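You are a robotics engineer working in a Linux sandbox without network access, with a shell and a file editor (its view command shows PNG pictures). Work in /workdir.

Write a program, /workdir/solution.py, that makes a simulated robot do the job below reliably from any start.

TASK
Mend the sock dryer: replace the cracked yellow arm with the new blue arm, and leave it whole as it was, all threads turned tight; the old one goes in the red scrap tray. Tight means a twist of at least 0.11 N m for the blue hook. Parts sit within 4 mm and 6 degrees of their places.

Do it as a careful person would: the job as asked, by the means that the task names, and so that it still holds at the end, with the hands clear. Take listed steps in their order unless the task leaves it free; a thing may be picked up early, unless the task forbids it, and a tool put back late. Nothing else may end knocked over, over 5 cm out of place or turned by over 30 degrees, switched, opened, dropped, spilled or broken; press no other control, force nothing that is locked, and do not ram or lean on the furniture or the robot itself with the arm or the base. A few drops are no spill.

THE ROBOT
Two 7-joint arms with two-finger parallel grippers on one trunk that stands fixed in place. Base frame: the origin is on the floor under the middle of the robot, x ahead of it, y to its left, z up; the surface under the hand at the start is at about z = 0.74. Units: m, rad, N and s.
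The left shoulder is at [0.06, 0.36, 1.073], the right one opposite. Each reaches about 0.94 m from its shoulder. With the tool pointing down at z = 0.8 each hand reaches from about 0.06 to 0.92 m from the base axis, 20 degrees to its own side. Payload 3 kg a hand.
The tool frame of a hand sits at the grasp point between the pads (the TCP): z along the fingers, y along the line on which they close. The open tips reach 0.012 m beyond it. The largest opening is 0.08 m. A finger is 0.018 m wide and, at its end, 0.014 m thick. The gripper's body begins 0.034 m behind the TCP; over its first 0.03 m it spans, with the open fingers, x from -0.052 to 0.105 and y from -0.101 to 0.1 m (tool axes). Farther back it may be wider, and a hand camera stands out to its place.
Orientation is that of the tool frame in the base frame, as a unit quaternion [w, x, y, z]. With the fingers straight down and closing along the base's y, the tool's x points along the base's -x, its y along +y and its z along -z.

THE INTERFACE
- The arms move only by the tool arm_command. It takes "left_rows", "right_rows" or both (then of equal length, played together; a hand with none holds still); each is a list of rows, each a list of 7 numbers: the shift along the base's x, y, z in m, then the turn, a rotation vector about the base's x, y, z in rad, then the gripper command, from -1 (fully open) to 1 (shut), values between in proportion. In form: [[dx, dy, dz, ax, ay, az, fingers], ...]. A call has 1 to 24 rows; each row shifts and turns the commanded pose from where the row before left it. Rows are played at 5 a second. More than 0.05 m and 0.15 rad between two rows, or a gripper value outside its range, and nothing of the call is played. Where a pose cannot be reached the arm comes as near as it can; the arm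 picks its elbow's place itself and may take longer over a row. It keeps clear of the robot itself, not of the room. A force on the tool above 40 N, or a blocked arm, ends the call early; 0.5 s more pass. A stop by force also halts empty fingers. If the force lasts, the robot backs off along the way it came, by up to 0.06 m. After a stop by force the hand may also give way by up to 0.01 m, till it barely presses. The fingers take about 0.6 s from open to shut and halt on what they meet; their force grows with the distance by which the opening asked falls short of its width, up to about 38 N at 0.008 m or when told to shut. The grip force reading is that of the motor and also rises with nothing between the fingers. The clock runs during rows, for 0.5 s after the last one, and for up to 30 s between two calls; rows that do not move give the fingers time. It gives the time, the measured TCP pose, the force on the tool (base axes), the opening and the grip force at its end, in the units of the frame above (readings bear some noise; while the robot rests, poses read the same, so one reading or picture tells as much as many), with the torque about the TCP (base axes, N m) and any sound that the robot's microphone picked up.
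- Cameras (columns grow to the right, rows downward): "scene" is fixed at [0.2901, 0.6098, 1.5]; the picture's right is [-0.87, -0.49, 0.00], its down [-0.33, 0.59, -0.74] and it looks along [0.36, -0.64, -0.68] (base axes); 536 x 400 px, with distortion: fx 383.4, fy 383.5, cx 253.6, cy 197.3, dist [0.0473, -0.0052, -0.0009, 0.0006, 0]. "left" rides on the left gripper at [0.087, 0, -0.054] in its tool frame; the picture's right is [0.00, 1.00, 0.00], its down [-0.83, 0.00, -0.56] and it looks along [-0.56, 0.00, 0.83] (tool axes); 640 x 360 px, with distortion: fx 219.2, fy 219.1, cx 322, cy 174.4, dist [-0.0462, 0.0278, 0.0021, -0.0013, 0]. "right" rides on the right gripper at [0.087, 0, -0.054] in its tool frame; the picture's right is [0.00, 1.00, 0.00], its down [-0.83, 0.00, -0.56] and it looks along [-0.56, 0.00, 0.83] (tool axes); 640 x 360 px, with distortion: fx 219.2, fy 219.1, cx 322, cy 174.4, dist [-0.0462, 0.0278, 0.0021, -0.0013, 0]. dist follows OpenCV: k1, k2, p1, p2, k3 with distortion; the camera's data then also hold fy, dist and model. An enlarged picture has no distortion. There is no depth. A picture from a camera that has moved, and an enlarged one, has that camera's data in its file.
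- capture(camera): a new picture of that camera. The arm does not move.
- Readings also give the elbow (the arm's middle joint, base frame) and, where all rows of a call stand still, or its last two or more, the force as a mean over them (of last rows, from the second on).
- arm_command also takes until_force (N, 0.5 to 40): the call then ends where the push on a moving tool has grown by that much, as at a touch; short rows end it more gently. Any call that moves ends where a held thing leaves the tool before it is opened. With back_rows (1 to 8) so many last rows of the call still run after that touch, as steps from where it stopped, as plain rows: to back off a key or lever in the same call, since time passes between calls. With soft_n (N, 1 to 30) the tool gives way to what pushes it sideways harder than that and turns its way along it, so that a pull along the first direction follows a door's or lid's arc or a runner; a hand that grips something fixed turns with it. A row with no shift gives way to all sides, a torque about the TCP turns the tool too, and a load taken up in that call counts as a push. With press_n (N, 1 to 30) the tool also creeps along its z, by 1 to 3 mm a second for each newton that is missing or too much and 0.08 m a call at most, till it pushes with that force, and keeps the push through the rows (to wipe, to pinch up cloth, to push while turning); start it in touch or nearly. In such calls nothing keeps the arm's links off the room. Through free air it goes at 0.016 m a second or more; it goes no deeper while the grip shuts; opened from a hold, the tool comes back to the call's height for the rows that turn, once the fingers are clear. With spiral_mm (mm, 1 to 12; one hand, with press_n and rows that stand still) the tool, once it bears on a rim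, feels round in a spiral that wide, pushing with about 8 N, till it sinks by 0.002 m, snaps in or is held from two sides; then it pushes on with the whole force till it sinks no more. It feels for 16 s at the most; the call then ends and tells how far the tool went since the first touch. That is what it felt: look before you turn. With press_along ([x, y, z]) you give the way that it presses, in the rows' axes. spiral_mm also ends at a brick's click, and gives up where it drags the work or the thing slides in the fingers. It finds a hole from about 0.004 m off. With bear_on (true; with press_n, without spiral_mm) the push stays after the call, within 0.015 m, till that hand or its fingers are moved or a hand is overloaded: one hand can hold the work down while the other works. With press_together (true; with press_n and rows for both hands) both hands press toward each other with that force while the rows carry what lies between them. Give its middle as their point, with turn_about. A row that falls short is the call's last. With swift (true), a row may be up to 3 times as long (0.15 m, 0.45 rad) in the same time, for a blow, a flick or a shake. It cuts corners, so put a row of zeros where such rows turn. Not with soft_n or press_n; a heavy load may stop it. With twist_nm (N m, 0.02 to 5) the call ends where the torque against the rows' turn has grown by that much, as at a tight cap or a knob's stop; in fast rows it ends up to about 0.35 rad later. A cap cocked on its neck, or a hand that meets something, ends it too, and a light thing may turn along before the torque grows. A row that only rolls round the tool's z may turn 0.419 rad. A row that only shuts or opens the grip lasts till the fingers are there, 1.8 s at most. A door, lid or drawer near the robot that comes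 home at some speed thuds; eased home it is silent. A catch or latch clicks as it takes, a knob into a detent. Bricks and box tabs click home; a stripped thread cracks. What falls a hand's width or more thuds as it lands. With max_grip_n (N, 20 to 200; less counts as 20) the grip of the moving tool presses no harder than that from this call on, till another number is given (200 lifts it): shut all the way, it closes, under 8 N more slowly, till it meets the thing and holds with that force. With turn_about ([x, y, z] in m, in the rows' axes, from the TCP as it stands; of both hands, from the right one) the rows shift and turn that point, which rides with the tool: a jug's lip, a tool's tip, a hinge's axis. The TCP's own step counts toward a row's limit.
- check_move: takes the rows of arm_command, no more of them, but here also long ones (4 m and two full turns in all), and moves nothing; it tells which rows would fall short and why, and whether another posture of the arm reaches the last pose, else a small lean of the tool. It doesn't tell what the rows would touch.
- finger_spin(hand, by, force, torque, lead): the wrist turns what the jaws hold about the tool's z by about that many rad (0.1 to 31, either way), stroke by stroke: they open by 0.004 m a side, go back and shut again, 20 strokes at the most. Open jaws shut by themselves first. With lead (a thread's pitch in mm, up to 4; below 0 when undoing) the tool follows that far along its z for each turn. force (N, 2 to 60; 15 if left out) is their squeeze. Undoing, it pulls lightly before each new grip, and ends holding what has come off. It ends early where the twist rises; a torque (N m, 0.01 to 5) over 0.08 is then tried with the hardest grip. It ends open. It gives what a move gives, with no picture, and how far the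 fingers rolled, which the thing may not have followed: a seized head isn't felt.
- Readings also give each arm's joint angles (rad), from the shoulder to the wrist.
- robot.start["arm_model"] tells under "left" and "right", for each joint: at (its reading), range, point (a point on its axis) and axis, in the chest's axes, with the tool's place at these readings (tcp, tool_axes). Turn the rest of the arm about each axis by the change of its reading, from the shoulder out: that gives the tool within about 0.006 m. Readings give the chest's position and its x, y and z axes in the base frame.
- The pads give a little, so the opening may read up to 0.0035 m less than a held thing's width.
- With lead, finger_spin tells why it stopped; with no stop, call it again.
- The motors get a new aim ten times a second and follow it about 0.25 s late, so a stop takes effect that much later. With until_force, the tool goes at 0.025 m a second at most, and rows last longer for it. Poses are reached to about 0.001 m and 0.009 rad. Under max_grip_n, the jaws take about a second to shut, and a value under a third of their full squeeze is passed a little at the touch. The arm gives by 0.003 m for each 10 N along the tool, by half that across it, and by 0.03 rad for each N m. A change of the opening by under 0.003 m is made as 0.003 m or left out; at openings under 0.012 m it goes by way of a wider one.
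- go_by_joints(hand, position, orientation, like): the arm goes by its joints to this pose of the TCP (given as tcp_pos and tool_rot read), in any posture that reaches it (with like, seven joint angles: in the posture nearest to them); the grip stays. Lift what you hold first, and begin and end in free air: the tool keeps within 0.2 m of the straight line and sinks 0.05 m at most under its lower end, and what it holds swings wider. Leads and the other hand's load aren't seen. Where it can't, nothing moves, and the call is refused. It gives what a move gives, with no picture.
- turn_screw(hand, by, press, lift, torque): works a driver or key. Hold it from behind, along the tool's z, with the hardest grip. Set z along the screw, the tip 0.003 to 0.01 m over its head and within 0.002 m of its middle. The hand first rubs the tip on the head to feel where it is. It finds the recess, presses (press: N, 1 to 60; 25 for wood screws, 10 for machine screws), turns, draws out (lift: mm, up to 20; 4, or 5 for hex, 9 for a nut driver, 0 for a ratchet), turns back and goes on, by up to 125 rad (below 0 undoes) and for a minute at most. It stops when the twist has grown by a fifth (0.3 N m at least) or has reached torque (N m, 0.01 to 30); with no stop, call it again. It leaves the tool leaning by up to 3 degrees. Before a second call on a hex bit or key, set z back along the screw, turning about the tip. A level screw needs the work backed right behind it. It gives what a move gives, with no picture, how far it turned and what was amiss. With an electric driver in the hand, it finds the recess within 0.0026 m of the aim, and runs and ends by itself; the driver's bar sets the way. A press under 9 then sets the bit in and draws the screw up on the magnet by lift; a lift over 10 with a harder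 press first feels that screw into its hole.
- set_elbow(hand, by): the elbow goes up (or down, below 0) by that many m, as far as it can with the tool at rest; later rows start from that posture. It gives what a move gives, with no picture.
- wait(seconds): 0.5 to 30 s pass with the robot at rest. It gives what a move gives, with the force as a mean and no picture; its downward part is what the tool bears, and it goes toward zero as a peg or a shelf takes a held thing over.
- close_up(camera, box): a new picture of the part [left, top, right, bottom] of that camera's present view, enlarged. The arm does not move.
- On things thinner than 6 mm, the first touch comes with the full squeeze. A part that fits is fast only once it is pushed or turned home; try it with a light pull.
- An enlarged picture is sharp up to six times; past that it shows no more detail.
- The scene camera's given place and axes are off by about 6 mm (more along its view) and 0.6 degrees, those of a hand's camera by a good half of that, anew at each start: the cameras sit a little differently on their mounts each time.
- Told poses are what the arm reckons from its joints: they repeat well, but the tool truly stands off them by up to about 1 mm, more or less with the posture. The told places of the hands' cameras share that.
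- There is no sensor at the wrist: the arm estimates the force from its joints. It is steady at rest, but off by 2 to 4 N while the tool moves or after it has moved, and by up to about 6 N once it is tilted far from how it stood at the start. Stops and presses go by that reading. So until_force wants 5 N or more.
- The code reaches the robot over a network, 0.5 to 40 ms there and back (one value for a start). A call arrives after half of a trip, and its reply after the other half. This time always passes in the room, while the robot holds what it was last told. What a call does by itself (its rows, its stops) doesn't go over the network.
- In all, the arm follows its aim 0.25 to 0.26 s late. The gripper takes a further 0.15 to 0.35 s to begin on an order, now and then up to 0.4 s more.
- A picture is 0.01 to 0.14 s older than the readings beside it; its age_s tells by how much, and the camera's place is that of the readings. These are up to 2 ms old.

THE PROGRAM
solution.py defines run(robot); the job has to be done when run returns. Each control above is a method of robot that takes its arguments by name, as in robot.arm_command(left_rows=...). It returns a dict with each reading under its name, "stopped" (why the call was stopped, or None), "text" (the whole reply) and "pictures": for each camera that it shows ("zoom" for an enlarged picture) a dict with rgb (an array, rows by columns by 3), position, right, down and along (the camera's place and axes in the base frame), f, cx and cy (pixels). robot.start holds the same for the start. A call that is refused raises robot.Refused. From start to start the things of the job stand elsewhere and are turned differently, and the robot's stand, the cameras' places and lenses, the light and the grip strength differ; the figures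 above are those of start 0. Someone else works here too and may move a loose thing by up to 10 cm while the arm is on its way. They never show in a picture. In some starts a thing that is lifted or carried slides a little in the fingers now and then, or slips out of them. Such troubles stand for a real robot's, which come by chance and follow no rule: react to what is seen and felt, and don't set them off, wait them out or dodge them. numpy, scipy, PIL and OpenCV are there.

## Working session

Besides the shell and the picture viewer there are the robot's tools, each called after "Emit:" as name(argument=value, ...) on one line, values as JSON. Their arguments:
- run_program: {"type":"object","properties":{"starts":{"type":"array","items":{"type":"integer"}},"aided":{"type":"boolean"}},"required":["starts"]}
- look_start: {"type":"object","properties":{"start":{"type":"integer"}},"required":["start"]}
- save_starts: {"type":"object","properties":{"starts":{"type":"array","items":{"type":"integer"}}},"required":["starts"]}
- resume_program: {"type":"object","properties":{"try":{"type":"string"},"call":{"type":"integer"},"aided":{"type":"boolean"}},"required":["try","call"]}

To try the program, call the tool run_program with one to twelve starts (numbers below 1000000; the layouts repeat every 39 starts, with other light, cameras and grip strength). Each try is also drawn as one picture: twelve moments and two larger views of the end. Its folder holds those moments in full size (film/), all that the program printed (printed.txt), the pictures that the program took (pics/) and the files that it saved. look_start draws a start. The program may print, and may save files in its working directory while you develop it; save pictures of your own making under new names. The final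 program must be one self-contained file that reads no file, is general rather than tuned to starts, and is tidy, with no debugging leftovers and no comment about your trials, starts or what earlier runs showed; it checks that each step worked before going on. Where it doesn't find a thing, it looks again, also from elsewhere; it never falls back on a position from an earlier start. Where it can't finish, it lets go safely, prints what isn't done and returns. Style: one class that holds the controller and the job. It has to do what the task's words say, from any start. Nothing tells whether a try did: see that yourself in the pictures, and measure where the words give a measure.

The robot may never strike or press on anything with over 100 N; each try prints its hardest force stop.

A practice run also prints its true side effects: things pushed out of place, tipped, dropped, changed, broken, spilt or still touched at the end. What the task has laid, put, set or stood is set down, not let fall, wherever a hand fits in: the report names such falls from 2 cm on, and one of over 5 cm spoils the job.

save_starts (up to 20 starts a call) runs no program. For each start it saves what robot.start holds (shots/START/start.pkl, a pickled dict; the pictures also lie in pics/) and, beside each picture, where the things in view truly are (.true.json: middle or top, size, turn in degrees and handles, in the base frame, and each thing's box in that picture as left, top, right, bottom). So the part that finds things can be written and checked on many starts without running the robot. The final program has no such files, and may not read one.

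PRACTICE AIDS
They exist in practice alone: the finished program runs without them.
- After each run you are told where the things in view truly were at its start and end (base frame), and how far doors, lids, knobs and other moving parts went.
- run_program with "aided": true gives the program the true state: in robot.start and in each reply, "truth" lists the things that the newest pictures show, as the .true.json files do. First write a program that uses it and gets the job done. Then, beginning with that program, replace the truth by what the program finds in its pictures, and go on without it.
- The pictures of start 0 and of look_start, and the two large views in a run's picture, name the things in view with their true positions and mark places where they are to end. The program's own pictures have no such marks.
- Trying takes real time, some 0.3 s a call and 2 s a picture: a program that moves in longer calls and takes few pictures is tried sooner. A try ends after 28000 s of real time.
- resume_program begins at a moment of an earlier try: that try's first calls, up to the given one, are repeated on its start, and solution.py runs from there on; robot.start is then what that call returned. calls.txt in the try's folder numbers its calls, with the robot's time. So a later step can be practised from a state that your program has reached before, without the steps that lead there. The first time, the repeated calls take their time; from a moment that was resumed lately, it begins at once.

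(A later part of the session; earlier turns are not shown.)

```bash
cd /workdir && sed -n 1,420p src/main.py
```

```text
"""Mend the sock dryer: swap the cracked yellow arm for the new blue one.

The hook is unscrewed, the hub lid lifted off, the old arm laid in the scrap tray, the new
arm let into its slot, and lid and hook are put back and tightened.  All parts are found by
fitting the outlines of simple solid models to the hand cameras' pictures.
Poses are 4 x 4 matrices; lengths are in m, angles in rad.
"""
import cv2
import numpy as np
from numpy.linalg import inv, norm
from scipy import ndimage
from scipy.spatial import cKDTree
from scipy.spatial.transform import Rotation


def frame(shift=(0, 0, 0), turn=(0, 0, 0)):
    """Pose from a shift and a rotation vector or matrix."""
    turn = np.asarray(turn, float)
    pose = np.eye(4)
    pose[:3, :3] = turn if turn.ndim == 2 else cv2.Rodrigues(turn)[0]
    pose[:3, 3] = shift
    return pose


def apply(pose, points):
    return np.asarray(points, float) @ pose[:3, :3].T + pose[:3, 3]


def rotvec(pose):
    return Rotation.from_matrix(pose[:3, :3]).as_rotvec()


def heading(pose):
    """The part of a pose's rotation that is a turn about the vertical."""
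    _, _, z, w = Rotation.from_matrix(pose[:3, :3]).as_quat()
    return wrap(2 * np.arctan2(z, w))


def tilt(pose):
    return np.arccos(np.clip(pose[2, 2], -1, 1))


def wrap(angle, period=2 * np.pi):
    return (angle + period / 2) % period - period / 2


def raised(pose, by):
    return frame((0, 0, by)) @ pose


def withdrawn(tool, by):
    return tool @ frame((0, 0, -by))


def middle_of(pieces):
    corners = np.vstack(pieces)
    return (corners.min(0) + corners.max(0)) / 2


def lattice(*spans, step=0.01):
    """Points that fill a box."""
    axes = [np.linspace(a, b, int(np.ceil(abs(b - a) / step)) + 1) for a, b in spans]
    return np.stack(np.meshgrid(*axes, indexing="ij"), -1).reshape(-1, len(spans))


def box(xs, ys, zs, bevel=0.0):
    """Corner points of a box, with rounded edges if a bevel is given."""
    cuts = [(0, 1, 1), (1, 0, 1), (1, 1, 0), (.3, .3, 1), (.3, 1, .3), (1, .3, .3)]
    cuts = bevel * np.array(cuts if bevel else cuts[:1])
    return np.vstack([np.array([x, y, z]) + cuts * (i, j, k)
                      for i, x in zip((1, -1), sorted(xs))
                      for j, y in zip((1, -1), sorted(ys))
                      for k, z in zip((1, -1), sorted(zs))])


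def lathe(profile, sides=36):
    """Corner points of a solid of revolution about z; profile holds (radius, z) pairs."""
    a = np.arange(sides) * 2 * np.pi / sides
    return np.vstack([np.c_[r * np.cos(a), r * np.sin(a), np.full(sides, z)] for r, z in profile])


def wire(path, radius):
    """Convex pieces of a round wire along a path in the x-z plane."""
    path = np.array(path)
    ways = np.gradient(path, axis=0)
    ways /= norm(ways, axis=1)[:, None]
    c, s = radius * np.cos(np.arange(12) * np.pi / 6), radius * np.sin(np.arange(12) * np.pi / 6)
    rings = [np.c_[x - c * dz, s, z + c * dx] for (x, z), (dx, dz) in zip(path, ways)]
    return [np.vstack(rings[i:i + 2]) for i in range(len(rings) - 1)]


class DryerRepair:
    """Robot control, vision and the job."""

    SIDE = {"left": 1, "right": -1}
    DOWN = np.diag([-1.0, 1.0, -1.0, 1.0])
    REACH = 0.795                    # from the shoulder, with the fingers pointing down
    PLAY = 0.022                     # the fingers come to a thing opened this much wider than it is
    # The gripper without its fingers, in the tool's frame: slab, box on its back, camera, wrist.
    BODY = np.vstack([lattice((-0.03, 0.03), (-0.104, 0.104), (-0.1, -0.03)),
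                      lattice((-0.054, -0.04), (-0.05, 0.05), (-0.1, -0.036)),
                      lattice((0.04, 0.108), (-0.022, 0.022), (-0.08, -0.04)),
                      lattice((-0.055, 0.055), (-0.08, 0.08), (-0.14, -0.11))])
    TABLE_COLOUR = np.array([136.0, 120.0, 91.0])
    CELL, CELLS = 0.005, 321         # maps of the table are centred on the dryer

    # The dryer's frame: middle of the hub's top, x along the slot to be mended.
    HUB_HEIGHT, SLOT_START, ARM_SAG = 0.081, 0.016, 0.025
    HUB = lathe([(0.039, -0.05), (0.039, 0.0)], 16)
    STUD = lathe([(0.004, 0.0), (0.004, 0.033)], 8)
    PITCH = 0.00125
    # An arm's frame: top of the bar's inner end, x along the bar.
    BAR = box((0, 0.157), (-0.005, 0.005), (-0.0118, 0), 0.0014)
    TENON = box((0, 0.012), (-0.0048, 0.0048), (-0.038, -0.01), 0.001)
    PEGS = [np.vstack([box((x - 0.009, x + 0.009), (-0.005, 0.005), (-0.024, -0.02)),
                       box((x - 0.003, x + 0.003), (-0.005, 0.005), (-0.07, -0.066))])
            for x in (0.079, 0.142)]
    RACK_HEIGHT = 0.092
    RACK = [box((-0.01, 0.024), (-0.014, 0.014), (-0.092, -0.013)),
            box((0.104, 0.116), (-0.01, 0.01), (-0.092, -0.013)),
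            box((-0.012, 0.125), (-0.015, 0.015), (-0.092, -0.085))]
    # Lid, hook and tray have their frames in the middle of their undersides.
    LID_HEIGHT = 0.018
    LID = [lathe([(0.04, 0), (0.04, 0.005)]), lathe([(0.016, 0.005), (0.016, 0.018)], 16)]
    HOOK = [lathe([(0.015, 0), (0.015, 0.016), (0.0127, 0.0195), (0.006, 0.0223)], 12)] + wire(
        [(0, 0.02), (0, 0.032)] + [(0.021 * np.cos(a), 0.0593 + 0.021 * np.sin(a))
                                   for a in np.radians(np.linspace(-128, -385, 15))], 0.0039)
    TUB = np.vstack([box((-0.104, 0.104), (-0.064, 0.064), (0, 0.004)),
                     box((-0.115, 0.115), (-0.075, 0.075), (0.024, 0.03), 0.003)])
    TRAY = [TUB[:8], TUB[TUB[:, 0] > 0], TUB[TUB[:, 0] < 0], TUB[TUB[:, 1] > 0], TUB[TUB[:, 1] < 0]]
    TRAY_FLOOR = 0.004

    # name: (colour, pieces of that colour, other pieces)
    THINGS = {"hook": ("blue", HOOK, []),
              "lid": ("grey", LID, []),
              "old arm": ("yellow", [BAR, TENON] + PEGS, []),
              "new arm": ("blue", [BAR, TENON], PEGS),
              "tray": ("red", TRAY, [])}

    def __init__(self, robot):
        self.robot = robot
        self.now = robot.start
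        self.table = 0.74
        self.jaws = dict.fromkeys(self.SIDE, -1.0)
        self.chest = frame(robot.start["chest position"], np.transpose(robot.start["chest axes"]))
        self.shoulder, self.roll_range, self.told_mount, self.mount, self.gain = {}, {}, {}, {}, {}
        for hand in self.SIDE:
            model = robot.start["arm_model"][hand]
            self.shoulder[hand] = apply(self.chest, model["point"][0])
            self.roll_range[hand] = np.sort(self.SIDE[hand] * np.array(model["range"][-1]))
            picture = robot.start["pictures"][hand]
            self.told_mount[hand] = inv(self.tool(hand)) @ self.told_camera(picture)
            self.mount[hand] = self.told_mount[hand]
            self.gain[hand] = self.white_balance(picture)
        self.dryer = {}              # hand: the dryer's pose as that hand sees it
        self.pose = {}               # name: last known pose of a thing that is not in a hand
        self.held = {}               # hand: (name, pose of the thing in the tool's frame)
        self.width = {}              # hand: its opening when it took what it holds
        self.lost = set()            # names of things that have fallen and not been seen since
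        self.rack = None
        self.map_corner = None
        self.bare = np.zeros((self.CELLS,) * 2)    # votes for each cell's being bare table
        self.hook_seat = None        # the tight hook's pose in the dryer's frame
        self.thread = 0.0            # how far the hook had to be turned to come off
        self.undone = 0.0            # how far it now is from tight
        self.tight = True

    # ------------------------------------------------------------------ moving

    def tool(self, hand):
        w, x, y, z = self.now[hand + "_tool_rot"]
        return frame(self.now[hand + "_tcp_pos"], Rotation.from_quat([x, y, z, w]).as_matrix())

    def opening(self, hand):
        return self.now[hand + "_opening"]

    def pointing_down(self, place, yaw):
        """Tool pose with the fingers down and the camera looking along yaw."""
        return frame(place, (0, 0, yaw)) @ self.DOWN

    def azimuth(self, hand, place):
        dx, dy = place[:2] - self.shoulder[hand][:2]
        return np.arctan2(dy, dx)

    def stretch(self, hand, pose):
        """How far out the wrist is at this tool pose."""
        return norm(apply(pose, (0, 0, -0.1))[:2] - self.shoulder[hand][:2])

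    def roll(self, hand, pose):
        """How far the wrist is turned from the middle of its range at this tool pose."""
        middle = self.azimuth(hand, pose[:3, 3]) + self.roll_range[hand].mean()
        return wrap(heading(pose @ self.DOWN) - middle)

    def posture(self, hand, pose):
        """Joint angles, elbow on top and well inside their ranges, for this tool pose; or None."""
        if not 0.2 < self.stretch(hand, pose) < self.REACH + 0.04:
            return None
        model, side = self.robot.start["arm_model"][hand], self.SIDE[hand]
        points, axes, limits = (np.array(model[key]) for key in ("point", "axis", "range"))
        goal, end = inv(self.chest) @ pose, frame(model["tcp"], np.transpose(model["tool_axes"]))
        angles = np.array([-side * self.azimuth(hand, pose[:3, 3]), 0.4, 0, 1.8, 0, 1.0,
                           side * (self.roll(hand, pose) + self.roll_range[hand].mean())])
        for _ in range(20):
            link, joints = np.eye(4), []
            for point, axis, turn in zip(points, axes, angles - model["at"]):
                joints.append((apply(link, point), link[:3, :3] @ axis))
                link = link @ frame(point, axis * turn) @ frame(-point)
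            tool = link @ end
            miss = np.r_[goal[:3, 3] - tool[:3, 3], 0.2 * rotvec(goal @ inv(tool))]
            if norm(miss) < 0.001:
                angles[6] = limits[6].mean() + wrap(angles[6] - limits[6].mean())
                inside = (angles > limits[:, 0] + 0.15) & (angles < limits[:, 1] - 0.15)
                return angles if inside.all() and angles[3] > 0.6 else None
            hinges, ways = np.swapaxes(joints, 0, 1)
            slopes = np.c_[np.cross(ways, tool[:3, 3] - hinges), 0.2 * ways]
            slopes[2] = 0
            angles += np.clip(slopes @ np.linalg.solve(slopes.T @ slopes + 1e-4 * np.eye(6), miss), -0.5, 0.5)
        return None

    def can_reach(self, hand, *poses):
        return all(self.posture(hand, pose) is not None for pose in poses)

    def play(self, hand, steps, **options):
        """Play rows of (shift, turn) with the present grip; returns why they stopped, if they did."""
        rows = [[*map(float, step), self.jaws[hand]] for step in steps]
        for first in range(0, len(rows), 24):
            self.now = self.robot.arm_command(**{hand + "_rows": rows[first:first + 24]}, **options)
            if self.now["stopped"]:
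                break
        return self.now["stopped"]

    def follow(self, hand, poses, **options):
        poses = [self.tool(hand)] + list(poses)
        return self.play(hand, [np.r_[b[:3, 3] - a[:3, 3], rotvec(b @ inv(a))]
                                for a, b in zip(poses, poses[1:])], **options)

    def line(self, hand, start, goal, step):
        """Poses on a straight line that turn the wrist the way its range allows."""
        ends = [pose @ self.DOWN for pose in (start, goal)]
        yaws = [heading(end) for end in ends]
        leans = [rotvec(frame(turn=(0, 0, -yaw)) @ end) for yaw, end in zip(yaws, ends)]
        turn = wrap(yaws[1] - yaws[0])
        if abs(turn) > 0.3:
            turn += 2 * np.pi * round((self.roll(hand, goal) - self.roll(hand, start) - turn) / (2 * np.pi))
        shift = goal[:3, 3] - start[:3, 3]
        rows = max(norm(shift) / step, (abs(turn) + norm(leans[1] - leans[0])) / 0.13)
        pace = np.ones(max(1, int(np.ceil(rows))))
        if rows > 2:
            pace = np.r_[0.5, pace, 0.5]
        return [frame(start[:3, 3] + t * shift, (0, 0, yaws[0] + t * turn))
                @ frame(turn=leans[0] + t * (leans[1] - leans[0])) @ self.DOWN
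                for t in np.cumsum(pace) / pace.sum()]

    def go(self, hand, goal, step=0.04, **options):
        return self.follow(hand, self.line(hand, self.tool(hand), goal, step), **options)

    def move(self, hand, goal, step=0.04):
        """Move through free air; anything that stops the arm is a fault."""
        for _ in range(3):
            self.go(hand, goal, step)
            self.check_move(hand)
            if norm(self.tool(hand)[:3, 3] - goal[:3, 3]) < 0.006:
                return
        raise RuntimeError(f"the {hand} hand cannot reach {goal[:3, 3].round(3)}")

    def settle(self, hand, goal, point=(0, 0, 0)):
        """Move, then correct until the given point of the tool is right to a fraction of a mm."""
        self.move(hand, goal)
        for _ in range(5):
            tool = self.tool(hand)
            turn = rotvec(goal @ inv(tool))
            miss = apply(goal, point) - apply(tool, point)
            if norm(miss) < 0.0004 and norm(turn) < 0.01:
                break
            self.play(hand, [0.6 * np.r_[goal[:3, 3] - tool[:3, 3], turn] if norm(turn) >= 0.01
                             else 0.6 * np.r_[miss, 0, 0, 0]])

    def swing(self, hand, goal):
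        """Cross over by the joints, so that the arm's posture cannot drift; False if that cannot be done."""
        posture = self.posture(hand, goal)
        if posture is None:
            return False
        x, y, z, w = Rotation.from_matrix(goal[:3, :3]).as_quat().tolist()
        try:
            self.now = self.robot.go_by_joints(hand=hand, position=goal[:3, 3].tolist(),
                                               orientation=[w, x, y, z], like=posture.tolist())
        except self.robot.Refused:
            return False
        self.check_move(hand)
        return True

    def above(self, hand, pose, height):
        """The pose brought up to this height over the table, and drawn in if it is then out of reach."""
        pose = raised(pose, max(0.0, self.table + height - pose[2, 3]))
        inward = frame(turn=(0, 0, self.azimuth(hand, pose[:3, 3])))[:3, 0] * -0.012
        choices = (frame(k * inward) @ pose for k in range(6))
        return next((choice for choice in choices if self.can_reach(hand, choice)), pose)

    def travel(self, hand, goal):
        """Rise to a height that clears everything, cross over and come down to the goal."""
        start = self.tool(hand)
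        way, turn = norm(goal[:2, 3] - start[:2, 3]), norm(rotvec(goal @ inv(start)))
        far = (way > 0.15 or turn > 1.5 or abs(self.roll(hand, goal) - self.roll(hand, start)) > 1.5
               or abs(self.now[hand + "_joint angles"][2]) > 0.7)
        height = 0.25 if far else 0.21
        if way > 0.01 or turn > 0.1:
            if start[2, 3] < self.table + height - 0.005:
                self.move(hand, self.above(hand, start, height))
            over = self.above(hand, goal, height)
            if not (far and self.swing(hand, over)):
                self.move(hand, over)
        if norm(self.tool(hand) - goal) > 0.02 or norm(self.tool(hand)[:3, 3] - goal[:3, 3]) > 0.003:
            self.move(hand, goal)

    def feel(self, hand, goal, force=8):
        """Go slowly toward the goal until something bears; returns the distance left."""
        left = np.inf
        for _ in range(3):
            stopped = self.go(hand, goal, 0.004, until_force=force)
            self.check_grip(hand)
            before, left = left, norm(self.tool(hand)[:3, 3] - goal[:3, 3])
            if not stopped or before - left < 0.0007:
                break
        return left

    def set_opening(self, hand, width):
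        self.jaws[hand] = float(np.clip(1 - width / 0.04, -1, 1))
        self.play(hand, [np.zeros(6)] * 3)

    def check_grip(self, hand):
        """Raise an error if the thing that the hand should hold has left it."""
        if hand in self.held and self.opening(hand) < 0.5 * self.width[hand]:
            name = self.forget(hand)
            self.lost.add(name)
            raise RuntimeError(f"the {name} slipped out of the {hand} hand")

    def check_move(self, hand):
        self.check_grip(hand)
        if self.now["stopped"]:
            raise RuntimeError(f"the {hand} arm was stopped: {self.now['stopped']}")

    def holder(self, name):
        return next((hand for hand in self.held if self.held[hand][0] == name), None)

    def forget(self, hand):
        """Note that the hand no longer holds its thing; returns the thing's name."""
        name, in_hand = self.held.pop(hand)
        if not self.holder(name):
            self.pose[name] = self.tool(hand) @ in_hand
        return name

    def park(self, hand):
        home = self.pointing_down(np.r_[self.shoulder[hand][:2] + (0.27, 0), self.table + 0.33], 0)
        if norm(self.tool(hand) - home) > 0.03:
            self.travel(hand, home)

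    def work_with(self, hand):
        """Take the other hand out of this one's way."""
        self.park(self.other(hand))

    def other(self, hand):
        return "left" if hand == "right" else "right"

    # ------------------------------------------------------------------ pictures

    @staticmethod
    def told_camera(picture):
        axes = np.array([picture["right"], picture["down"], picture["along"]]).T
        return frame(picture["position"], Rotation.from_matrix(axes).as_matrix())

    def white_balance(self, picture):
        """Colour gains that give the table top, which fills the middle of the view, its usual colour."""
        rows, columns = picture["rgb"].shape[:2]
        patch = cv2.blur(picture["rgb"].astype(np.float32), (5, 5))
        patch = patch[rows // 5:3 * rows // 5, columns // 3:2 * columns // 3].reshape(-1, 3) + 1
        hue = np.log(patch[:, [0, 2]] / patch[:, 1:2])
        trials = hue[::97]
        alike = norm(hue[None, ::7] - trials[:, None], axis=2) < 0.05
        usual = trials[alike.sum(1).argmax()]
        return self.TABLE_COLOUR / np.median(patch[norm(hue - usual, axis=1) < 0.08], axis=0)

    def view(self, hand, picture):
        """A picture without distortion or colour cast, with the tool's pose when it was taken."""
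        rgb, f = picture["rgb"], picture["f"]
        seen = np.ones(rgb.shape[:2], np.uint8)
        if "dist" in picture:
            lens = [np.array([[f, 0, picture["cx"]], [0, fy, picture["cy"]], [0, 0, 1]])
                    for fy in (picture["fy"], f)]
            maps = cv2.initUndistortRectifyMap(lens[0], np.array(picture["dist"]), None, lens[1],
                                               seen.shape[::-1], cv2.CV_32FC1)
            rgb = cv2.remap(rgb, *maps, cv2.INTER_LINEAR, borderMode=cv2.BORDER_REPLICATE)
            seen = cv2.remap(seen, *maps, cv2.INTER_NEAREST)
        seen[max(0, int(picture["cy"] + 0.76 * f)):] = 0
        seen = cv2.erode(seen, np.ones((9, 9), np.uint8), borderValue=0)
        rgb = cv2.GaussianBlur(rgb.astype(np.float32), (0, 0), 0.7) * np.float32(self.gain[hand])
        return {"hand": hand, "rgb": rgb, "seen": seen, "f": f, "centre": np.array([picture["cx"], picture["cy"]]),
                "tool": self.told_camera(picture) @ inv(self.told_mount[hand]),
                "opening": self.opening(hand), "masks": {}}

    def look(self, hand, points=None):
        """Take a picture with a hand's camera; given points, an enlarged one that holds them."""
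        if points is None:
            return self.view(hand, self.robot.capture(camera=hand)["pictures"][hand])
        wide = self.robot.start["pictures"][hand]
        size = np.array(wide["rgb"].shape[1::-1])
        lens = {"f": wide["f"], "centre": np.array([wide["cx"], wide["cy"]])}
        pixels = np.clip(self.pixels(lens, apply(inv(self.tool(hand) @ self.mount[hand]), points)), 0, size)
        low, high = pixels.min(0), pixels.max(0)
        span = size * np.clip(((high - low + 30) / size).max(), 0.2, 0.9)
        corner = np.clip((low + high - span) / 2, 0, size - span)
        reply = self.robot.close_up(camera=hand, box=[int(v) for v in (*corner, *(corner + span))])
        return self.view(hand, reply["pictures"]["zoom"])

    def camera(self, view):
        return view["tool"] @ self.mount[view["hand"]]

    @staticmethod
    def pixels(view, points):
        """Picture coordinates of points given in the camera's frame."""
        return points[..., :2] / np.maximum(points[..., 2:], 0.01) * view["f"] + view["centre"]
```

```bash
cd /workdir && sed -n 420,900p src/main.py
```

```text
        return points[..., :2] / np.maximum(points[..., 2:], 0.01) * view["f"] + view["centre"]

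    @staticmethod
    def mask(view, colour):
        """How much each pixel looks like the named colour, from 0 to 1."""
        if colour not in view["masks"]:
            logs = np.log(cv2.GaussianBlur(view["rgb"], (0, 0), 0.8) + 6)
            red, blue = logs[..., 0] - logs[..., 1], logs[..., 2] - logs[..., 1]
            dark = np.percentile(logs[::4, ::4, 1], 75) - logs[..., 1]
            tests = {"blue": [(blue - red, 0.2, 0.55)],
                     "yellow": [(blue, -0.38, -0.52), (red, 0.35, 0.25)],
                     "red": [(red, 0.55, 0.8)],
                     "brown": [(red, 0.08, 0.16), (red, 0.8, 0.6), (dark, 0.3, 0.55)],
                     "grey": [(blue - red, -0.32, -0.18), (blue - red, 0.4, 0.2), (dark, 1.1, 0.8)],
                     "black": [(dark, 0.6, 1.1), (abs(blue - red), 0.6, 0.4)],
                     "table": [(np.hypot(red - 0.12, blue + 0.26), 0.08, 0.05), (dark, 1.0, 0.8)]}[colour]
            view["masks"][colour] = np.float32(np.prod(
                [np.clip((value - no) / (yes - no), 0, 1) for value, no, yes in tests], axis=0))
        return view["masks"][colour]

    def shadow(self, view, pieces):
        """The pixels covered by convex pieces given in the camera's frame."""
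        image = np.zeros_like(view["seen"])
        for piece in pieces:
            if piece[:, 2].max() > 0.012:
                corners = np.clip(self.pixels(view, piece), -4000, 4000) * 8
                cv2.fillConvexPoly(image, cv2.convexHull(corners.round().astype(np.int32)), 1, shift=3)
        return image

    @staticmethod
    def fingers(opening, margin=0.0012):
        """The two pads and the two finger stems in the tool's frame."""
        pads, stems = [], []
        for side in (1, -1):
            def across(near, far):
                return side * (opening / 2 + near), side * (opening / 2 + far)
            pads.append(box((-0.0092 - margin, 0.0088 + margin), across(0.0001, 0.0093 + 5 * margin),
                            (-0.0052 - margin, 0.0095 + margin)))
            stems.append(np.vstack([box((-0.0105, 0.0105), across(0.008, 0.018), (-0.012, -0.004)),
                                    box((-0.014, 0.014), across(0.014, 0.04), (-0.06, -0.034))]))
        return pads, stems

    def in_the_way(self, view, pieces=()):
        """The fingers and the given pieces of the room, in the camera's frame."""
        to_camera = inv(self.mount[view["hand"]])
        pads, stems = self.fingers(view["opening"])
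        return ([apply(to_camera, piece) for piece in pads + stems]
                + [apply(to_camera @ inv(view["tool"]), piece) for piece in pieces])

    # ------------------------------------------------------------------ fitting models

    def outline(self, view, pose, pieces, hiders):
        """Points on a model's visible outline (in its own frame) and the outward directions there."""
        placed = [apply(pose, piece) for piece in pieces]
        points, normals = [np.zeros((0, 3))], [np.zeros((0, 2))]
        for piece, corners in zip(pieces, placed):
            if corners[:, 2].min() < 0.012:
                continue
            flat = self.pixels(view, corners)
            a = cv2.convexHull(np.float32(flat), returnPoints=False).ravel()
            b = np.roll(a, -1)
            sides = flat[b] - flat[a]
            lengths = norm(sides, axis=1)
            ends = np.r_[0, np.cumsum(lengths)]
            along = np.arange(2.5, ends[-1], 5)
            i = np.searchsorted(ends, along) - 1
            t = (along - ends[i]) / lengths[i]
            t = t * corners[a[i], 2] / (t * corners[a[i], 2] + (1 - t) * corners[b[i], 2])
            points.append(piece[a[i]] + t[:, None] * (piece[b[i]] - piece[a[i]]))
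            normals.append(sides[i, ::-1] * (1, -1) / lengths[i, None])
        points, normals = np.vstack(points), np.vstack(normals)
        flat = self.pixels(view, apply(pose, points))
        clear = view["seen"] & ~self.shadow(view, hiders)
        free = clear & ~self.shadow(view, placed)
        keep = (self.sample(clear, flat - 2 * normals) > 0) & (self.sample(free, flat + 3 * normals) > 0)
        return points[keep], normals[keep]

    @staticmethod
    def sample(image, pixels):
        """The image's values at the nearest pixels; 0 outside it."""
        column, row = np.moveaxis(pixels.round().astype(int), -1, 0)
        rows, columns = image.shape
        inside = (column >= 0) & (column < columns) & (row >= 0) & (row < rows)
        return image[row.clip(0, rows - 1), column.clip(0, columns - 1)] * inside

    def edges(self, view, colour, pixels, normals, reach):
        """Along each normal: how far off the colour ends, and whether it does within reach."""
        half = int(np.ceil(reach.max())) + 6
        steps = np.arange(-half, half + 1)
        grid = [np.float32(pixels[:, k:k + 1] + normals[:, k:k + 1] * steps) for k in (0, 1)]
        member, rgb = (cv2.remap(image, *grid, cv2.INTER_LINEAR, borderMode=cv2.BORDER_REPLICATE)
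                       for image in (self.mask(view, colour), view["rgb"]))
        drop = cv2.filter2D(member, -1, np.float32([[1, 1, 1, 0, 0, 0, -1, -1, -1]]) / 3,
                            borderType=cv2.BORDER_REPLICATE)
        slope = norm(np.gradient(rgb, axis=1), axis=2)
        off = np.abs(steps) / reach[:, None]
        score = np.maximum(drop, 0) * np.sqrt(slope) * (1 - off ** 2 / 2) * (off <= 1)
        row = np.arange(len(pixels))
        best = score.argmax(1).clip(3, 2 * half - 3)
        found = (drop[row, best] > 0.35) & (score[row, best] > 0)
        best += slope[row[:, None], best[:, None] + (-1, 0, 1)].argmax(1) - 1
        a, b, c = (slope[row, best + k] for k in (-1, 0, 1))
        return steps[best] + np.clip((a - c) / (2 * np.minimum(a - 2 * b + c, -1e-3)), -1, 1), found

    def fit(self, models, poses, doubt, reach=0.008):
        """Find the parameters that lay the models' outlines on the edges in their pictures.

        models: (view, pieces, colour, hiders) each; poses(parameters): each model's pose in its
        camera's frame; doubt: how far from zero each parameter may plausibly be.
        Returns the parameters and, for each model, the share of its outline that was matched.
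        """
        doubt = np.array(doubt, float)
        x = np.zeros(len(doubt))
        for reach in np.r_[np.geomspace(reach, 0.0012, 5), 0.0012]:
            matches = []
            for (view, pieces, colour, hiders), pose in zip(models, poses(x * doubt)):
                points, normals = self.outline(view, pose, pieces, hiders)
                placed = apply(pose, points)
                flat, scale = self.pixels(view, placed), view["f"] / placed[:, 2]
                offset, found = np.zeros(0), np.zeros(0, bool)
                if len(points):
                    offset, found = self.edges(view, colour, flat, normals, np.maximum(reach * scale, 2.5))
                matches.append((points[found], normals[found], (flat + normals * offset[:, None])[found],
                                scale[found], len(points)))

            def misfit(x):
                return np.concatenate([((self.pixels(model[0], apply(pose, match[0])) - match[2]) * match[1]).sum(1)
                                       for model, pose, match in zip(models, poses(x * doubt), matches)])

            scale = np.concatenate([match[3] for match in matches])
            noise = np.hypot(0.35, 0.0001 * scale)
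            errors = misfit(x)
            slopes = np.stack([(misfit(x + 1e-3 * unit) - errors) / 1e-3 for unit in np.eye(len(x))], 1)
            step = np.zeros(len(x))
            for round_ in range(8):
                width = np.maximum(0.5 * reach * scale * 0.7 ** round_, 1.5 * noise)
                weight = 0.2 / (noise * (1 + ((errors + slopes @ step) / width) ** 2)) ** 2
                step = -np.linalg.solve(slopes.T @ (slopes * weight[:, None]) + np.eye(len(x)),
                                        slopes.T @ (weight * errors) + x)
            x = x + step
        hits = np.split(np.abs(misfit(x)) < 3.5 * noise, np.cumsum([len(match[0]) for match in matches])[:-1])
        return x * doubt, np.array([hit.sum() / max(match[4], 15) for hit, match in zip(hits, matches)])

    def refine(self, views, pieces, colour, pose, doubt, axes=None, hiders=(), reach=0.008):
        """Fit one model's pose; doubt is its shift and turn along the given axes."""
        axes = pose if axes is None else axes

        def moved(x):
            return axes @ frame(x[:3], x[3:]) @ inv(axes) @ pose

        to_cameras = [inv(self.camera(view)) for view in views]
        x, shares = self.fit([(view, pieces, colour, self.in_the_way(view, hiders)) for view in views],
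                             lambda x: [to_camera @ moved(x) for to_camera in to_cameras], doubt, reach)
        return moved(x), shares.mean()

    def from_above(self, view, image, height, corner, cells, cell):
        """An image redrawn as a map of the level plane at the given height."""
        xs, ys = np.meshgrid(corner[0] + cell * np.arange(cells), corner[1] + cell * np.arange(cells))
        points = apply(inv(self.camera(view)), np.dstack([xs, ys, np.full(xs.shape, height)]))
        flat = np.float32(self.pixels(view, points))
        return cv2.remap(np.float32(image), flat[..., 0], flat[..., 1], cv2.INTER_LINEAR) * (points[..., 2] > 0.02)

    def match(self, view, image, pieces, poses, middle, radius):
        """Slide each level pose of a model over the table; (score, pose) for each, the best first."""
        cell = 0.002 if radius < 0.3 else 0.003
        eye = self.camera(view)[:3, 3]
        centre = middle_of(pieces)
        half = int(norm(np.vstack(pieces) - centre, axis=1).max() * 1.5 / cell) + 8
        cells = 2 * (half + int(radius / cell)) + 1
        corner = middle[:2] - cell * (cells // 2)
        maps, found = {}, []
        for pose in poses:
            pose = frame(np.r_[middle[:2] - apply(pose, centre)[:2], 0]) @ pose
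            height = round(apply(pose, centre)[2], 3)
            if height not in maps:
                maps[height] = np.float32(self.from_above(view, image, height, corner, cells, cell))
            shape = np.zeros((2 * half + 1,) * 2, np.uint8)
            for piece in pieces:
                rays = apply(pose, piece) - eye
                flat = (eye[:2] + rays[:, :2] * (height - eye[2]) / rays[:, 2:] - middle[:2]) / cell + half
                cv2.fillConvexPoly(shape, cv2.convexHull((flat * 8).round().astype(np.int32)), 1, shift=3)
            rim = cv2.dilate(shape, np.ones((11, 11), np.uint8)) - cv2.dilate(shape, np.ones((3, 3), np.uint8))
            template = np.float32(shape / max(shape.sum(), 1) - rim / max(rim.sum(), 1))
            _, score, _, at = cv2.minMaxLoc(cv2.matchTemplate(maps[height], template, cv2.TM_CCORR))
            found.append((score, frame(np.r_[cell * (np.array(at) + half - cells // 2), 0]) @ pose))
        return sorted(found, key=lambda item: -item[0])

    # ------------------------------------------------------------------ what stands where

    def slot(self, number=0, sag=0.0):
        """Pose of the arm in one of the six slots, in the dryer's frame."""
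        return (frame(turn=(0, 0, number * np.pi / 3)) @ frame((0.03, 0, 0), (0, sag, 0))
                @ frame((self.SLOT_START - 0.03, 0, 0)))

    def sound_arms(self, pieces, sag=ARM_SAG):
        """These pieces of each of the five sound arms, in the dryer's frame."""
        return [apply(self.slot(number, sag), piece) for number in range(1, 6) for piece in pieces]

    def solids(self, hand, but=()):
        """Convex pieces of all that is known to stand on the table, save the things named."""
        pieces = [apply(self.dryer[hand], piece)
                  for piece in [self.HUB, self.STUD] + self.sound_arms([self.BAR] + self.PEGS)]
        if self.rack is not None:
            pieces += [apply(self.rack, piece) for piece in self.RACK]
        for name, pose in self.pose.items():
            if name not in but:
                pieces += [apply(pose, piece) for piece in self.THINGS[name][1] + self.THINGS[name][2]]
        return pieces

    def lookalikes(self, hand, name):
        """Pieces near which a thing's outline cannot be told from the rest."""
        colour = self.THINGS[name][0]
        own = {"blue": self.sound_arms([self.BAR]), "grey": [self.HUB - (0, 0, 0.004)] + self.sound_arms(self.PEGS)}
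        pieces = [apply(self.dryer[hand], piece) for piece in own.get(colour, [])]
        for other, pose in self.pose.items():
            if other != name and self.THINGS[other][0] == colour:
                pieces += [apply(pose, piece) for piece in self.THINGS[other][1]]
        return pieces

    def spot(self, view, name, rests, middle, radius, pieces=None):
        """Search a picture for a thing in any of the given resting poses; (pose, share matched)."""
        colour = self.THINGS[name][0]
        pieces = pieces or self.THINGS[name][1]
        others = self.lookalikes(view["hand"], name)
        taken = cv2.dilate(self.shadow(view, self.in_the_way(view, others)), np.ones((5, 5), np.uint8))
        image = self.mask(view, colour) * (view["seen"] & ~taken)
        period = {"lid": 0.1, "tray": np.pi}.get(name, 2 * np.pi)
        poses = [frame((0, 0, self.table), (0, 0, yaw)) @ rest
                 for rest in rests for yaw in np.arange(0, period, np.pi / 24)]
        centre = middle_of(pieces)
        found = self.match(view, image, pieces, poses, middle, radius)
        if found[0][0] < 0.15:
            return None, 0.0
        found = self.match(view, image, pieces, poses, apply(found[0][1], centre), 0.04)
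        fits = [self.refine([view], pieces, colour, pose, (0.01, 0.01, 0.001, 0.01, 0.01, 0.15),
                            frame(apply(pose, centre)), others) for _, pose in found[:3]]
        return max(fits, key=lambda item: item[1])

    def find_dryer(self, view):
        """The dryer's pose from its star of arms, or None."""
        spokes = [apply(self.slot(number), box((0.03, 0.157), (-0.005, 0.005), (-0.01, 0))) for number in range(6)]
        eye = self.camera(view)
        ahead = eye[:3, 3] + eye[:3, 2] * (self.table - eye[2, 3]) / eye[2, 2]
        poses = [frame((0, 0, self.table + self.HUB_HEIGHT), (0, 0, yaw)) for yaw in np.radians(range(0, 60, 4))]
        blue, yellow = self.mask(view, "blue") * view["seen"], self.mask(view, "yellow") * view["seen"]
        score, pose = self.match(view, np.maximum(blue, yellow), spokes, poses, ahead, 0.55)[0]
        if score < 0.25:
            return None
        pose = self.match(view, np.maximum(blue, yellow), spokes, poses, pose[:3, 3], 0.03)[0][1]
        odd = [(yellow - blue)[self.shadow(view, [apply(inv(eye) @ pose, spoke)]) > 0] for spoke in spokes]
        odd = [values.mean() if values.size else -1 for values in odd]
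        return pose @ frame(turn=(0, 0, np.argmax(odd) * np.pi / 3)) if max(odd) > 0.15 else None

    def find_spare(self, view):
        """The pose of the new arm on its rack, or None; the rack's block marks the tenon's end."""
        pose, share = self.spot(view, "new arm", [frame((0, 0, self.RACK_HEIGHT))],
                                self.dryer[view["hand"]][:3, 3], 0.6, [self.BAR])
        if share < 0.5:
            return None
        poses = [pose, pose @ frame((0.157, 0, 0), (0, 0, np.pi))]
        brown = [self.mask(view, "brown")[self.shadow(view, [apply(inv(self.camera(view)) @ pose, self.RACK[0])]) > 0]
                 for pose in poses]
        brown = [values.mean() if values.size else 0 for values in brown]
        return poses[np.argmax(brown)] if max(brown) > 0.35 and np.ptp(brown) > 0.15 else None

    def note_parts(self, dryer):
        self.pose.update({"old arm": dryer @ self.slot(0, self.ARM_SAG), "lid": dryer,
                          "hook": raised(dryer, self.LID_HEIGHT)})

    def note(self, view):
        """Add what a wide picture shows to the rough layout."""
        if not self.dryer:
            pose = self.find_dryer(view)
            if pose is None:
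                return
            self.dryer = dict.fromkeys(self.SIDE, pose)
            self.map_corner = pose[:2, 3] - self.CELL * (self.CELLS // 2)
            self.note_parts(pose)
        if self.rack is None:
            self.rack = self.find_spare(view)
            if self.rack is not None:
                self.pose["new arm"] = self.rack
        if "tray" not in self.pose:
            pose, share = self.spot(view, "tray", [np.eye(4)], self.dryer[view["hand"]][:3, 3], 0.6)
            if share > 0.5:
                self.pose["tray"] = pose

    def survey(self):
        """Find dryer, new arm and tray, looking from further places for as long as one is missing."""
        for hand in ("right", "left"):
            self.note(self.view(hand, self.robot.start["pictures"][hand]))
        for ahead, aside in ((0.5, 0.1), (0.5, 0.3), (0.62, 0.2), (0.35, 0.2)):
            for hand in self.SIDE:
                if self.rack is not None and "tray" in self.pose:
                    return
                self.work_with(hand)
                self.travel(hand, self.pointing_down((ahead, self.SIDE[hand] * aside, self.table + 0.38), 0))
                self.note(self.look(hand))
        if self.rack is None or "tray" not in self.pose:
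            raise RuntimeError("dryer, new arm and tray were not all found")

    def viewpoint(self, hand, place, height, back=0.1, swing=0.0):
        """A tool pose, height above the table, from which the camera looks at the place."""
        yaw = self.azimuth(hand, place) + swing
        toward = np.array([np.cos(yaw), np.sin(yaw), 0])
        at = np.r_[place[:2], self.table + height] - back * toward
        away = at - self.shoulder[hand]
        away[2] = 0
        at -= away * max(0.0, 1 - (self.REACH - 0.02) / norm(away))
        return self.pointing_down(at, yaw)

    def calibrate(self, hand):
        """Measure how the hand's camera really sits, from its fingers and three views of the dryer."""
        self.work_with(hand)
        for height in (0.25, 0.3, 0.22):
            hub = self.dryer[hand][:3, 3]
            wide, close, mounts = [], [], []
            for swing, back, width in ((-0.8, 0.11, 0.08), (0.0, -0.03, 0.055), (0.8, 0.11, 0.035)):
                self.travel(hand, self.viewpoint(hand, hub, height, back, swing * self.SIDE[hand]))
                self.set_opening(hand, width)
                picture = self.robot.capture(camera=hand)["pictures"][hand]
                mounts.append(inv(self.tool(hand)) @ self.told_camera(picture))
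                wide.append(picture)
                span = box((-0.012, 0.012), (-width / 2 - 0.016, width / 2 + 0.016), (-0.008, 0.012))
                close.append(self.look(hand, apply(self.tool(hand), span)))
            self.told_mount[hand] = frame(np.mean(mounts, axis=0)[:3, 3],
                                          Rotation.from_matrix(np.array(mounts)[:, :3, :3]).mean().as_matrix())
            wide = [dict(self.view(hand, picture), opening=view["opening"]) for picture, view in zip(wide, close)]
            if self.solve_mount(hand, wide, close):
                self.note_parts(self.dryer[hand])
                for view in wide + [self.view(hand, self.robot.start["pictures"][hand])]:
                    self.note_table(view)
                return
        raise RuntimeError(f"the {hand} camera could not be calibrated")

    def solve_mount(self, hand, wide, close):
        to_camera = inv(self.told_mount[hand])
        shifts = np.mgrid[-9:10:1.5, -9:10:1.5, -15:16:3].reshape(3, -1).T / 1000
        score = 0
        for view in close:
            pads, stems = self.fingers(view["opening"], 0)
            points, normals = self.outline(view, to_camera, pads, [apply(to_camera, stem) for stem in stems])
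            flat = self.pixels(view, apply(to_camera, points) + shifts[:, None])
            black, step = self.mask(view, "black"), 0.012 * view["f"] * normals
            score += (self.sample(black, flat - step) - self.sample(black, flat + step)).mean(1)
        mount = self.mount[hand] = self.told_mount[hand] @ frame(-shifts[np.argmax(score)])
        bars = self.sound_arms([self.BAR])
        middle = [apply(self.dryer[hand], lathe([(0.045, -0.04), (0.045, 0.01), (0.03, 0.105)], 16))]
        dryer, _ = self.refine(wide, bars, "blue", self.dryer[hand], (0.02, 0.02, 0.003, 1e-4, 1e-4, 0.06),
                               hiders=middle, reach=0.015)
        models = [(view, self.fingers(view["opening"], 0)[0], "black",
                   [apply(inv(mount), stem) for stem in self.fingers(view["opening"])[1]]) for view in close]
        models += [(view, bars, "blue", self.in_the_way(view, middle)) for view in wide]

        def solution(x):
            return mount @ frame(x[:3], x[3:6]), dryer @ frame(x[6:9], (0, 0, x[9]))

        def poses(x):
            camera, star = solution(x)
            return [inv(camera)] * len(close) + [inv(view["tool"] @ camera) @ star for view in wide]

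        x, shares = self.fit(models, poses, [0.003] * 3 + [0.008] * 3 + [0.005] * 3 + [0.02], 0.004)
        if shares.min() < 0.5:
            return False
        self.mount[hand], self.dryer[hand] = solution(x)
        self.table = self.dryer[hand][2, 3] - self.HUB_HEIGHT
        return True

    def measure_dryer(self, hand):
        """Refine the dryer's pose from where the hand now is; the arm's own errors then cancel."""
        dryer = self.dryer[hand]
        view = self.look(hand, apply(dryer, lathe([(0.075, 0)], 8)))
        hiders = [apply(dryer, self.STUD)] + [
            apply(pose, piece) for name, pose in self.everything().items() for piece in self.pieces(name)]
        pose, share = self.refine([view], self.sound_arms([self.BAR]), "blue", dryer,
                                  (0.002, 0.002, 1e-5, 1e-5, 1e-5, 0.005), hiders=hiders, reach=0.003)
        if share > 0.5:
            self.dryer[hand] = pose

    def pieces(self, name):
        return self.THINGS[name][1] + self.THINGS[name][2]

    def everything(self):
        """The poses of all loose things, those in the hands included."""
        return dict(self.pose, **{name: self.tool(hand) @ in_hand for hand, (name, in_hand) in self.held.items()})

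    def centred(self, name, pose):
        """Level axes in the middle of a thing that has this pose."""
        return frame(apply(pose, middle_of(self.THINGS[name][1])))

    def examine(self, hand, name, pose, doubt, axes=None, reach=0.008):
        """Refine a thing's pose in an enlarged picture; (pose, share of its outline matched)."""
        colour, pieces, _ = self.THINGS[name]
        view = self.look(hand, apply(pose, np.vstack(pieces)))
        axes = self.centred(name, pose) if axes is None else axes
        return self.refine([view], pieces, colour, pose, doubt, axes, self.lookalikes(hand, name), reach)

    def glance(self, hand, name, pose):
        """Look for a thing that rests as at this pose, there or not far off; (pose, share matched)."""
        colour, pieces, _ = self.THINGS[name]
        view, axes = self.look(hand), self.centred(name, pose)
        there, share = self.refine([view], pieces, colour, pose, (0.008, 0.008, 0.001, 0.01, 0.01, 0.03), axes,
                                   self.lookalikes(hand, name), 0.014)
        rest = frame((0, 0, pose[2, 3] - self.table), pose[:3, :3])
        elsewhere, better = self.spot(view, name, [rest], axes[:3, 3], 0.15)
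        bias = 0.02 if name == "hook" else 0.25
        if name == "lid" and elsewhere is not None:
            elsewhere[:3, :3] = pose[:3, :3]
        return (elsewhere, better) if better > share + bias else (there, share)

    def carve(self, views, name, middle):
        """Clouds of points round the middle that the views agree to be of a thing's colour, the largest first."""
        hand, step = views[0]["hand"], 0.004
        cells = np.mgrid[-70:71, -70:71, :40].transpose(1, 2, 3, 0)
        points = step * cells + np.r_[middle[:2], self.table + step / 2]
        votes, possible = 0, True
        for view in views:
            hidden, alike = (cv2.dilate(self.shadow(view, self.in_the_way(view, pieces)), np.ones((3, 3), np.uint8))
                             for pieces in (self.solids(hand, [name]), self.lookalikes(hand, name)))
            coloured = self.mask(view, self.THINGS[name][0]) > 0.3
            flat = self.pixels(view, apply(inv(self.camera(view)), points))
            votes += self.sample(view["seen"] & ~alike & coloured, flat)
            possible &= self.sample(view["seen"] & ~hidden & ~coloured, flat) == 0
        solid = possible & (votes >= 2)
        labels = ndimage.label(ndimage.binary_dilation(solid, iterations=3))[0] * solid
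        sizes = np.bincount(labels[solid], minlength=1)
        return [points[labels == label] for label in np.argsort(-sizes)[:4] if sizes[label] > 25]

    def drape(self, name, cloud):
        """A few poses, however turned, in which a thing's model covers a cloud of points."""
        chance = np.random.default_rng(0)
        model = []
        for piece in self.THINGS[name][1]:
            count = int(norm(np.ptp(piece, axis=0)) / 0.002)
            a, b = chance.choice(piece, (2, count))
            model.append(a + chance.random((count, 1)) * (b - a))
        model, cloud = np.vstack(model), chance.permutation(cloud)[:300]
        in_model, in_cloud = cKDTree(model), cKDTree(cloud)
        turns = Rotation.from_quat(chance.normal(size=(1500, 4))).as_matrix()
        turns = turns[turns[:, 2, 2] > 0.5] if name == "lid" else turns
        gaps = in_model.query((cloud[::5] - cloud.mean(0)) @ turns + model.mean(0))[0].mean(1)
        found = []
        for turn in turns[np.argsort(gaps)[:24]]:
            pose = frame(cloud.mean(0), turn) @ frame(-model.mean(0))
            for _ in range(15):
                (gaps, near), (overhangs, far) = in_model.query(apply(inv(pose), cloud)), in_cloud.query(apply(pose, model))
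                a, b = np.vstack([model[near], model[overhangs < 0.02]]), np.vstack([cloud, cloud[far[overhangs < 0.02]]])
                turn = Rotation.align_vectors(b - b.mean(0), a - a.mean(0))[0].as_matrix()
                pose = frame(b.mean(0), turn) @ frame(-a.mean(0))
            found.append((gaps.mean() + 0.5 * np.minimum(overhangs, 0.02).mean(), pose))
        poses = []
        for _, pose in sorted(found, key=lambda item: item[0]):
            if all(norm(rotvec(pose @ inv(other))) > 0.4 for other in poses):
                poses.append(pose)
        return poses[:4]

    def recognise(self, views, name, middle):
        """The pose of a thing that may lie in any way, from several views; (pose, share matched)."""
        colour, pieces, _ = self.THINGS[name]
        others = self.lookalikes(views[0]["hand"], name)
        best = None, 0.0
        for cloud in self.carve(views, name, middle):
            for pose in self.drape(name, cloud):
                pose, share = self.refine(views, pieces, colour, pose, [0.005] * 3 + [0.15] * 3,
                                          self.centred(name, pose), others)
                if share > best[1] and apply(pose, np.vstack(self.pieces(name)))[:, 2].min() > self.table - 0.008:
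                    best = pose, share
        return best

    def hunt(self, hand, name, middle):
        """Take three views of a place and search them for a fallen thing; (pose, share matched)."""
        self.work_with(hand)
        self.set_opening(hand, 0.08)
        views = []
        for swing, back in ((-0.9, 0.13), (0.0, -0.02), (0.9, 0.13)):
            self.travel(hand, self.viewpoint(hand, middle, 0.27, back, swing))
            views.append(self.look(hand))
        return self.recognise(views, name, middle)

    def sightings(self, hand, name):
        """Ever wider searches for a thing, each of which gives (pose, share matched)."""
```

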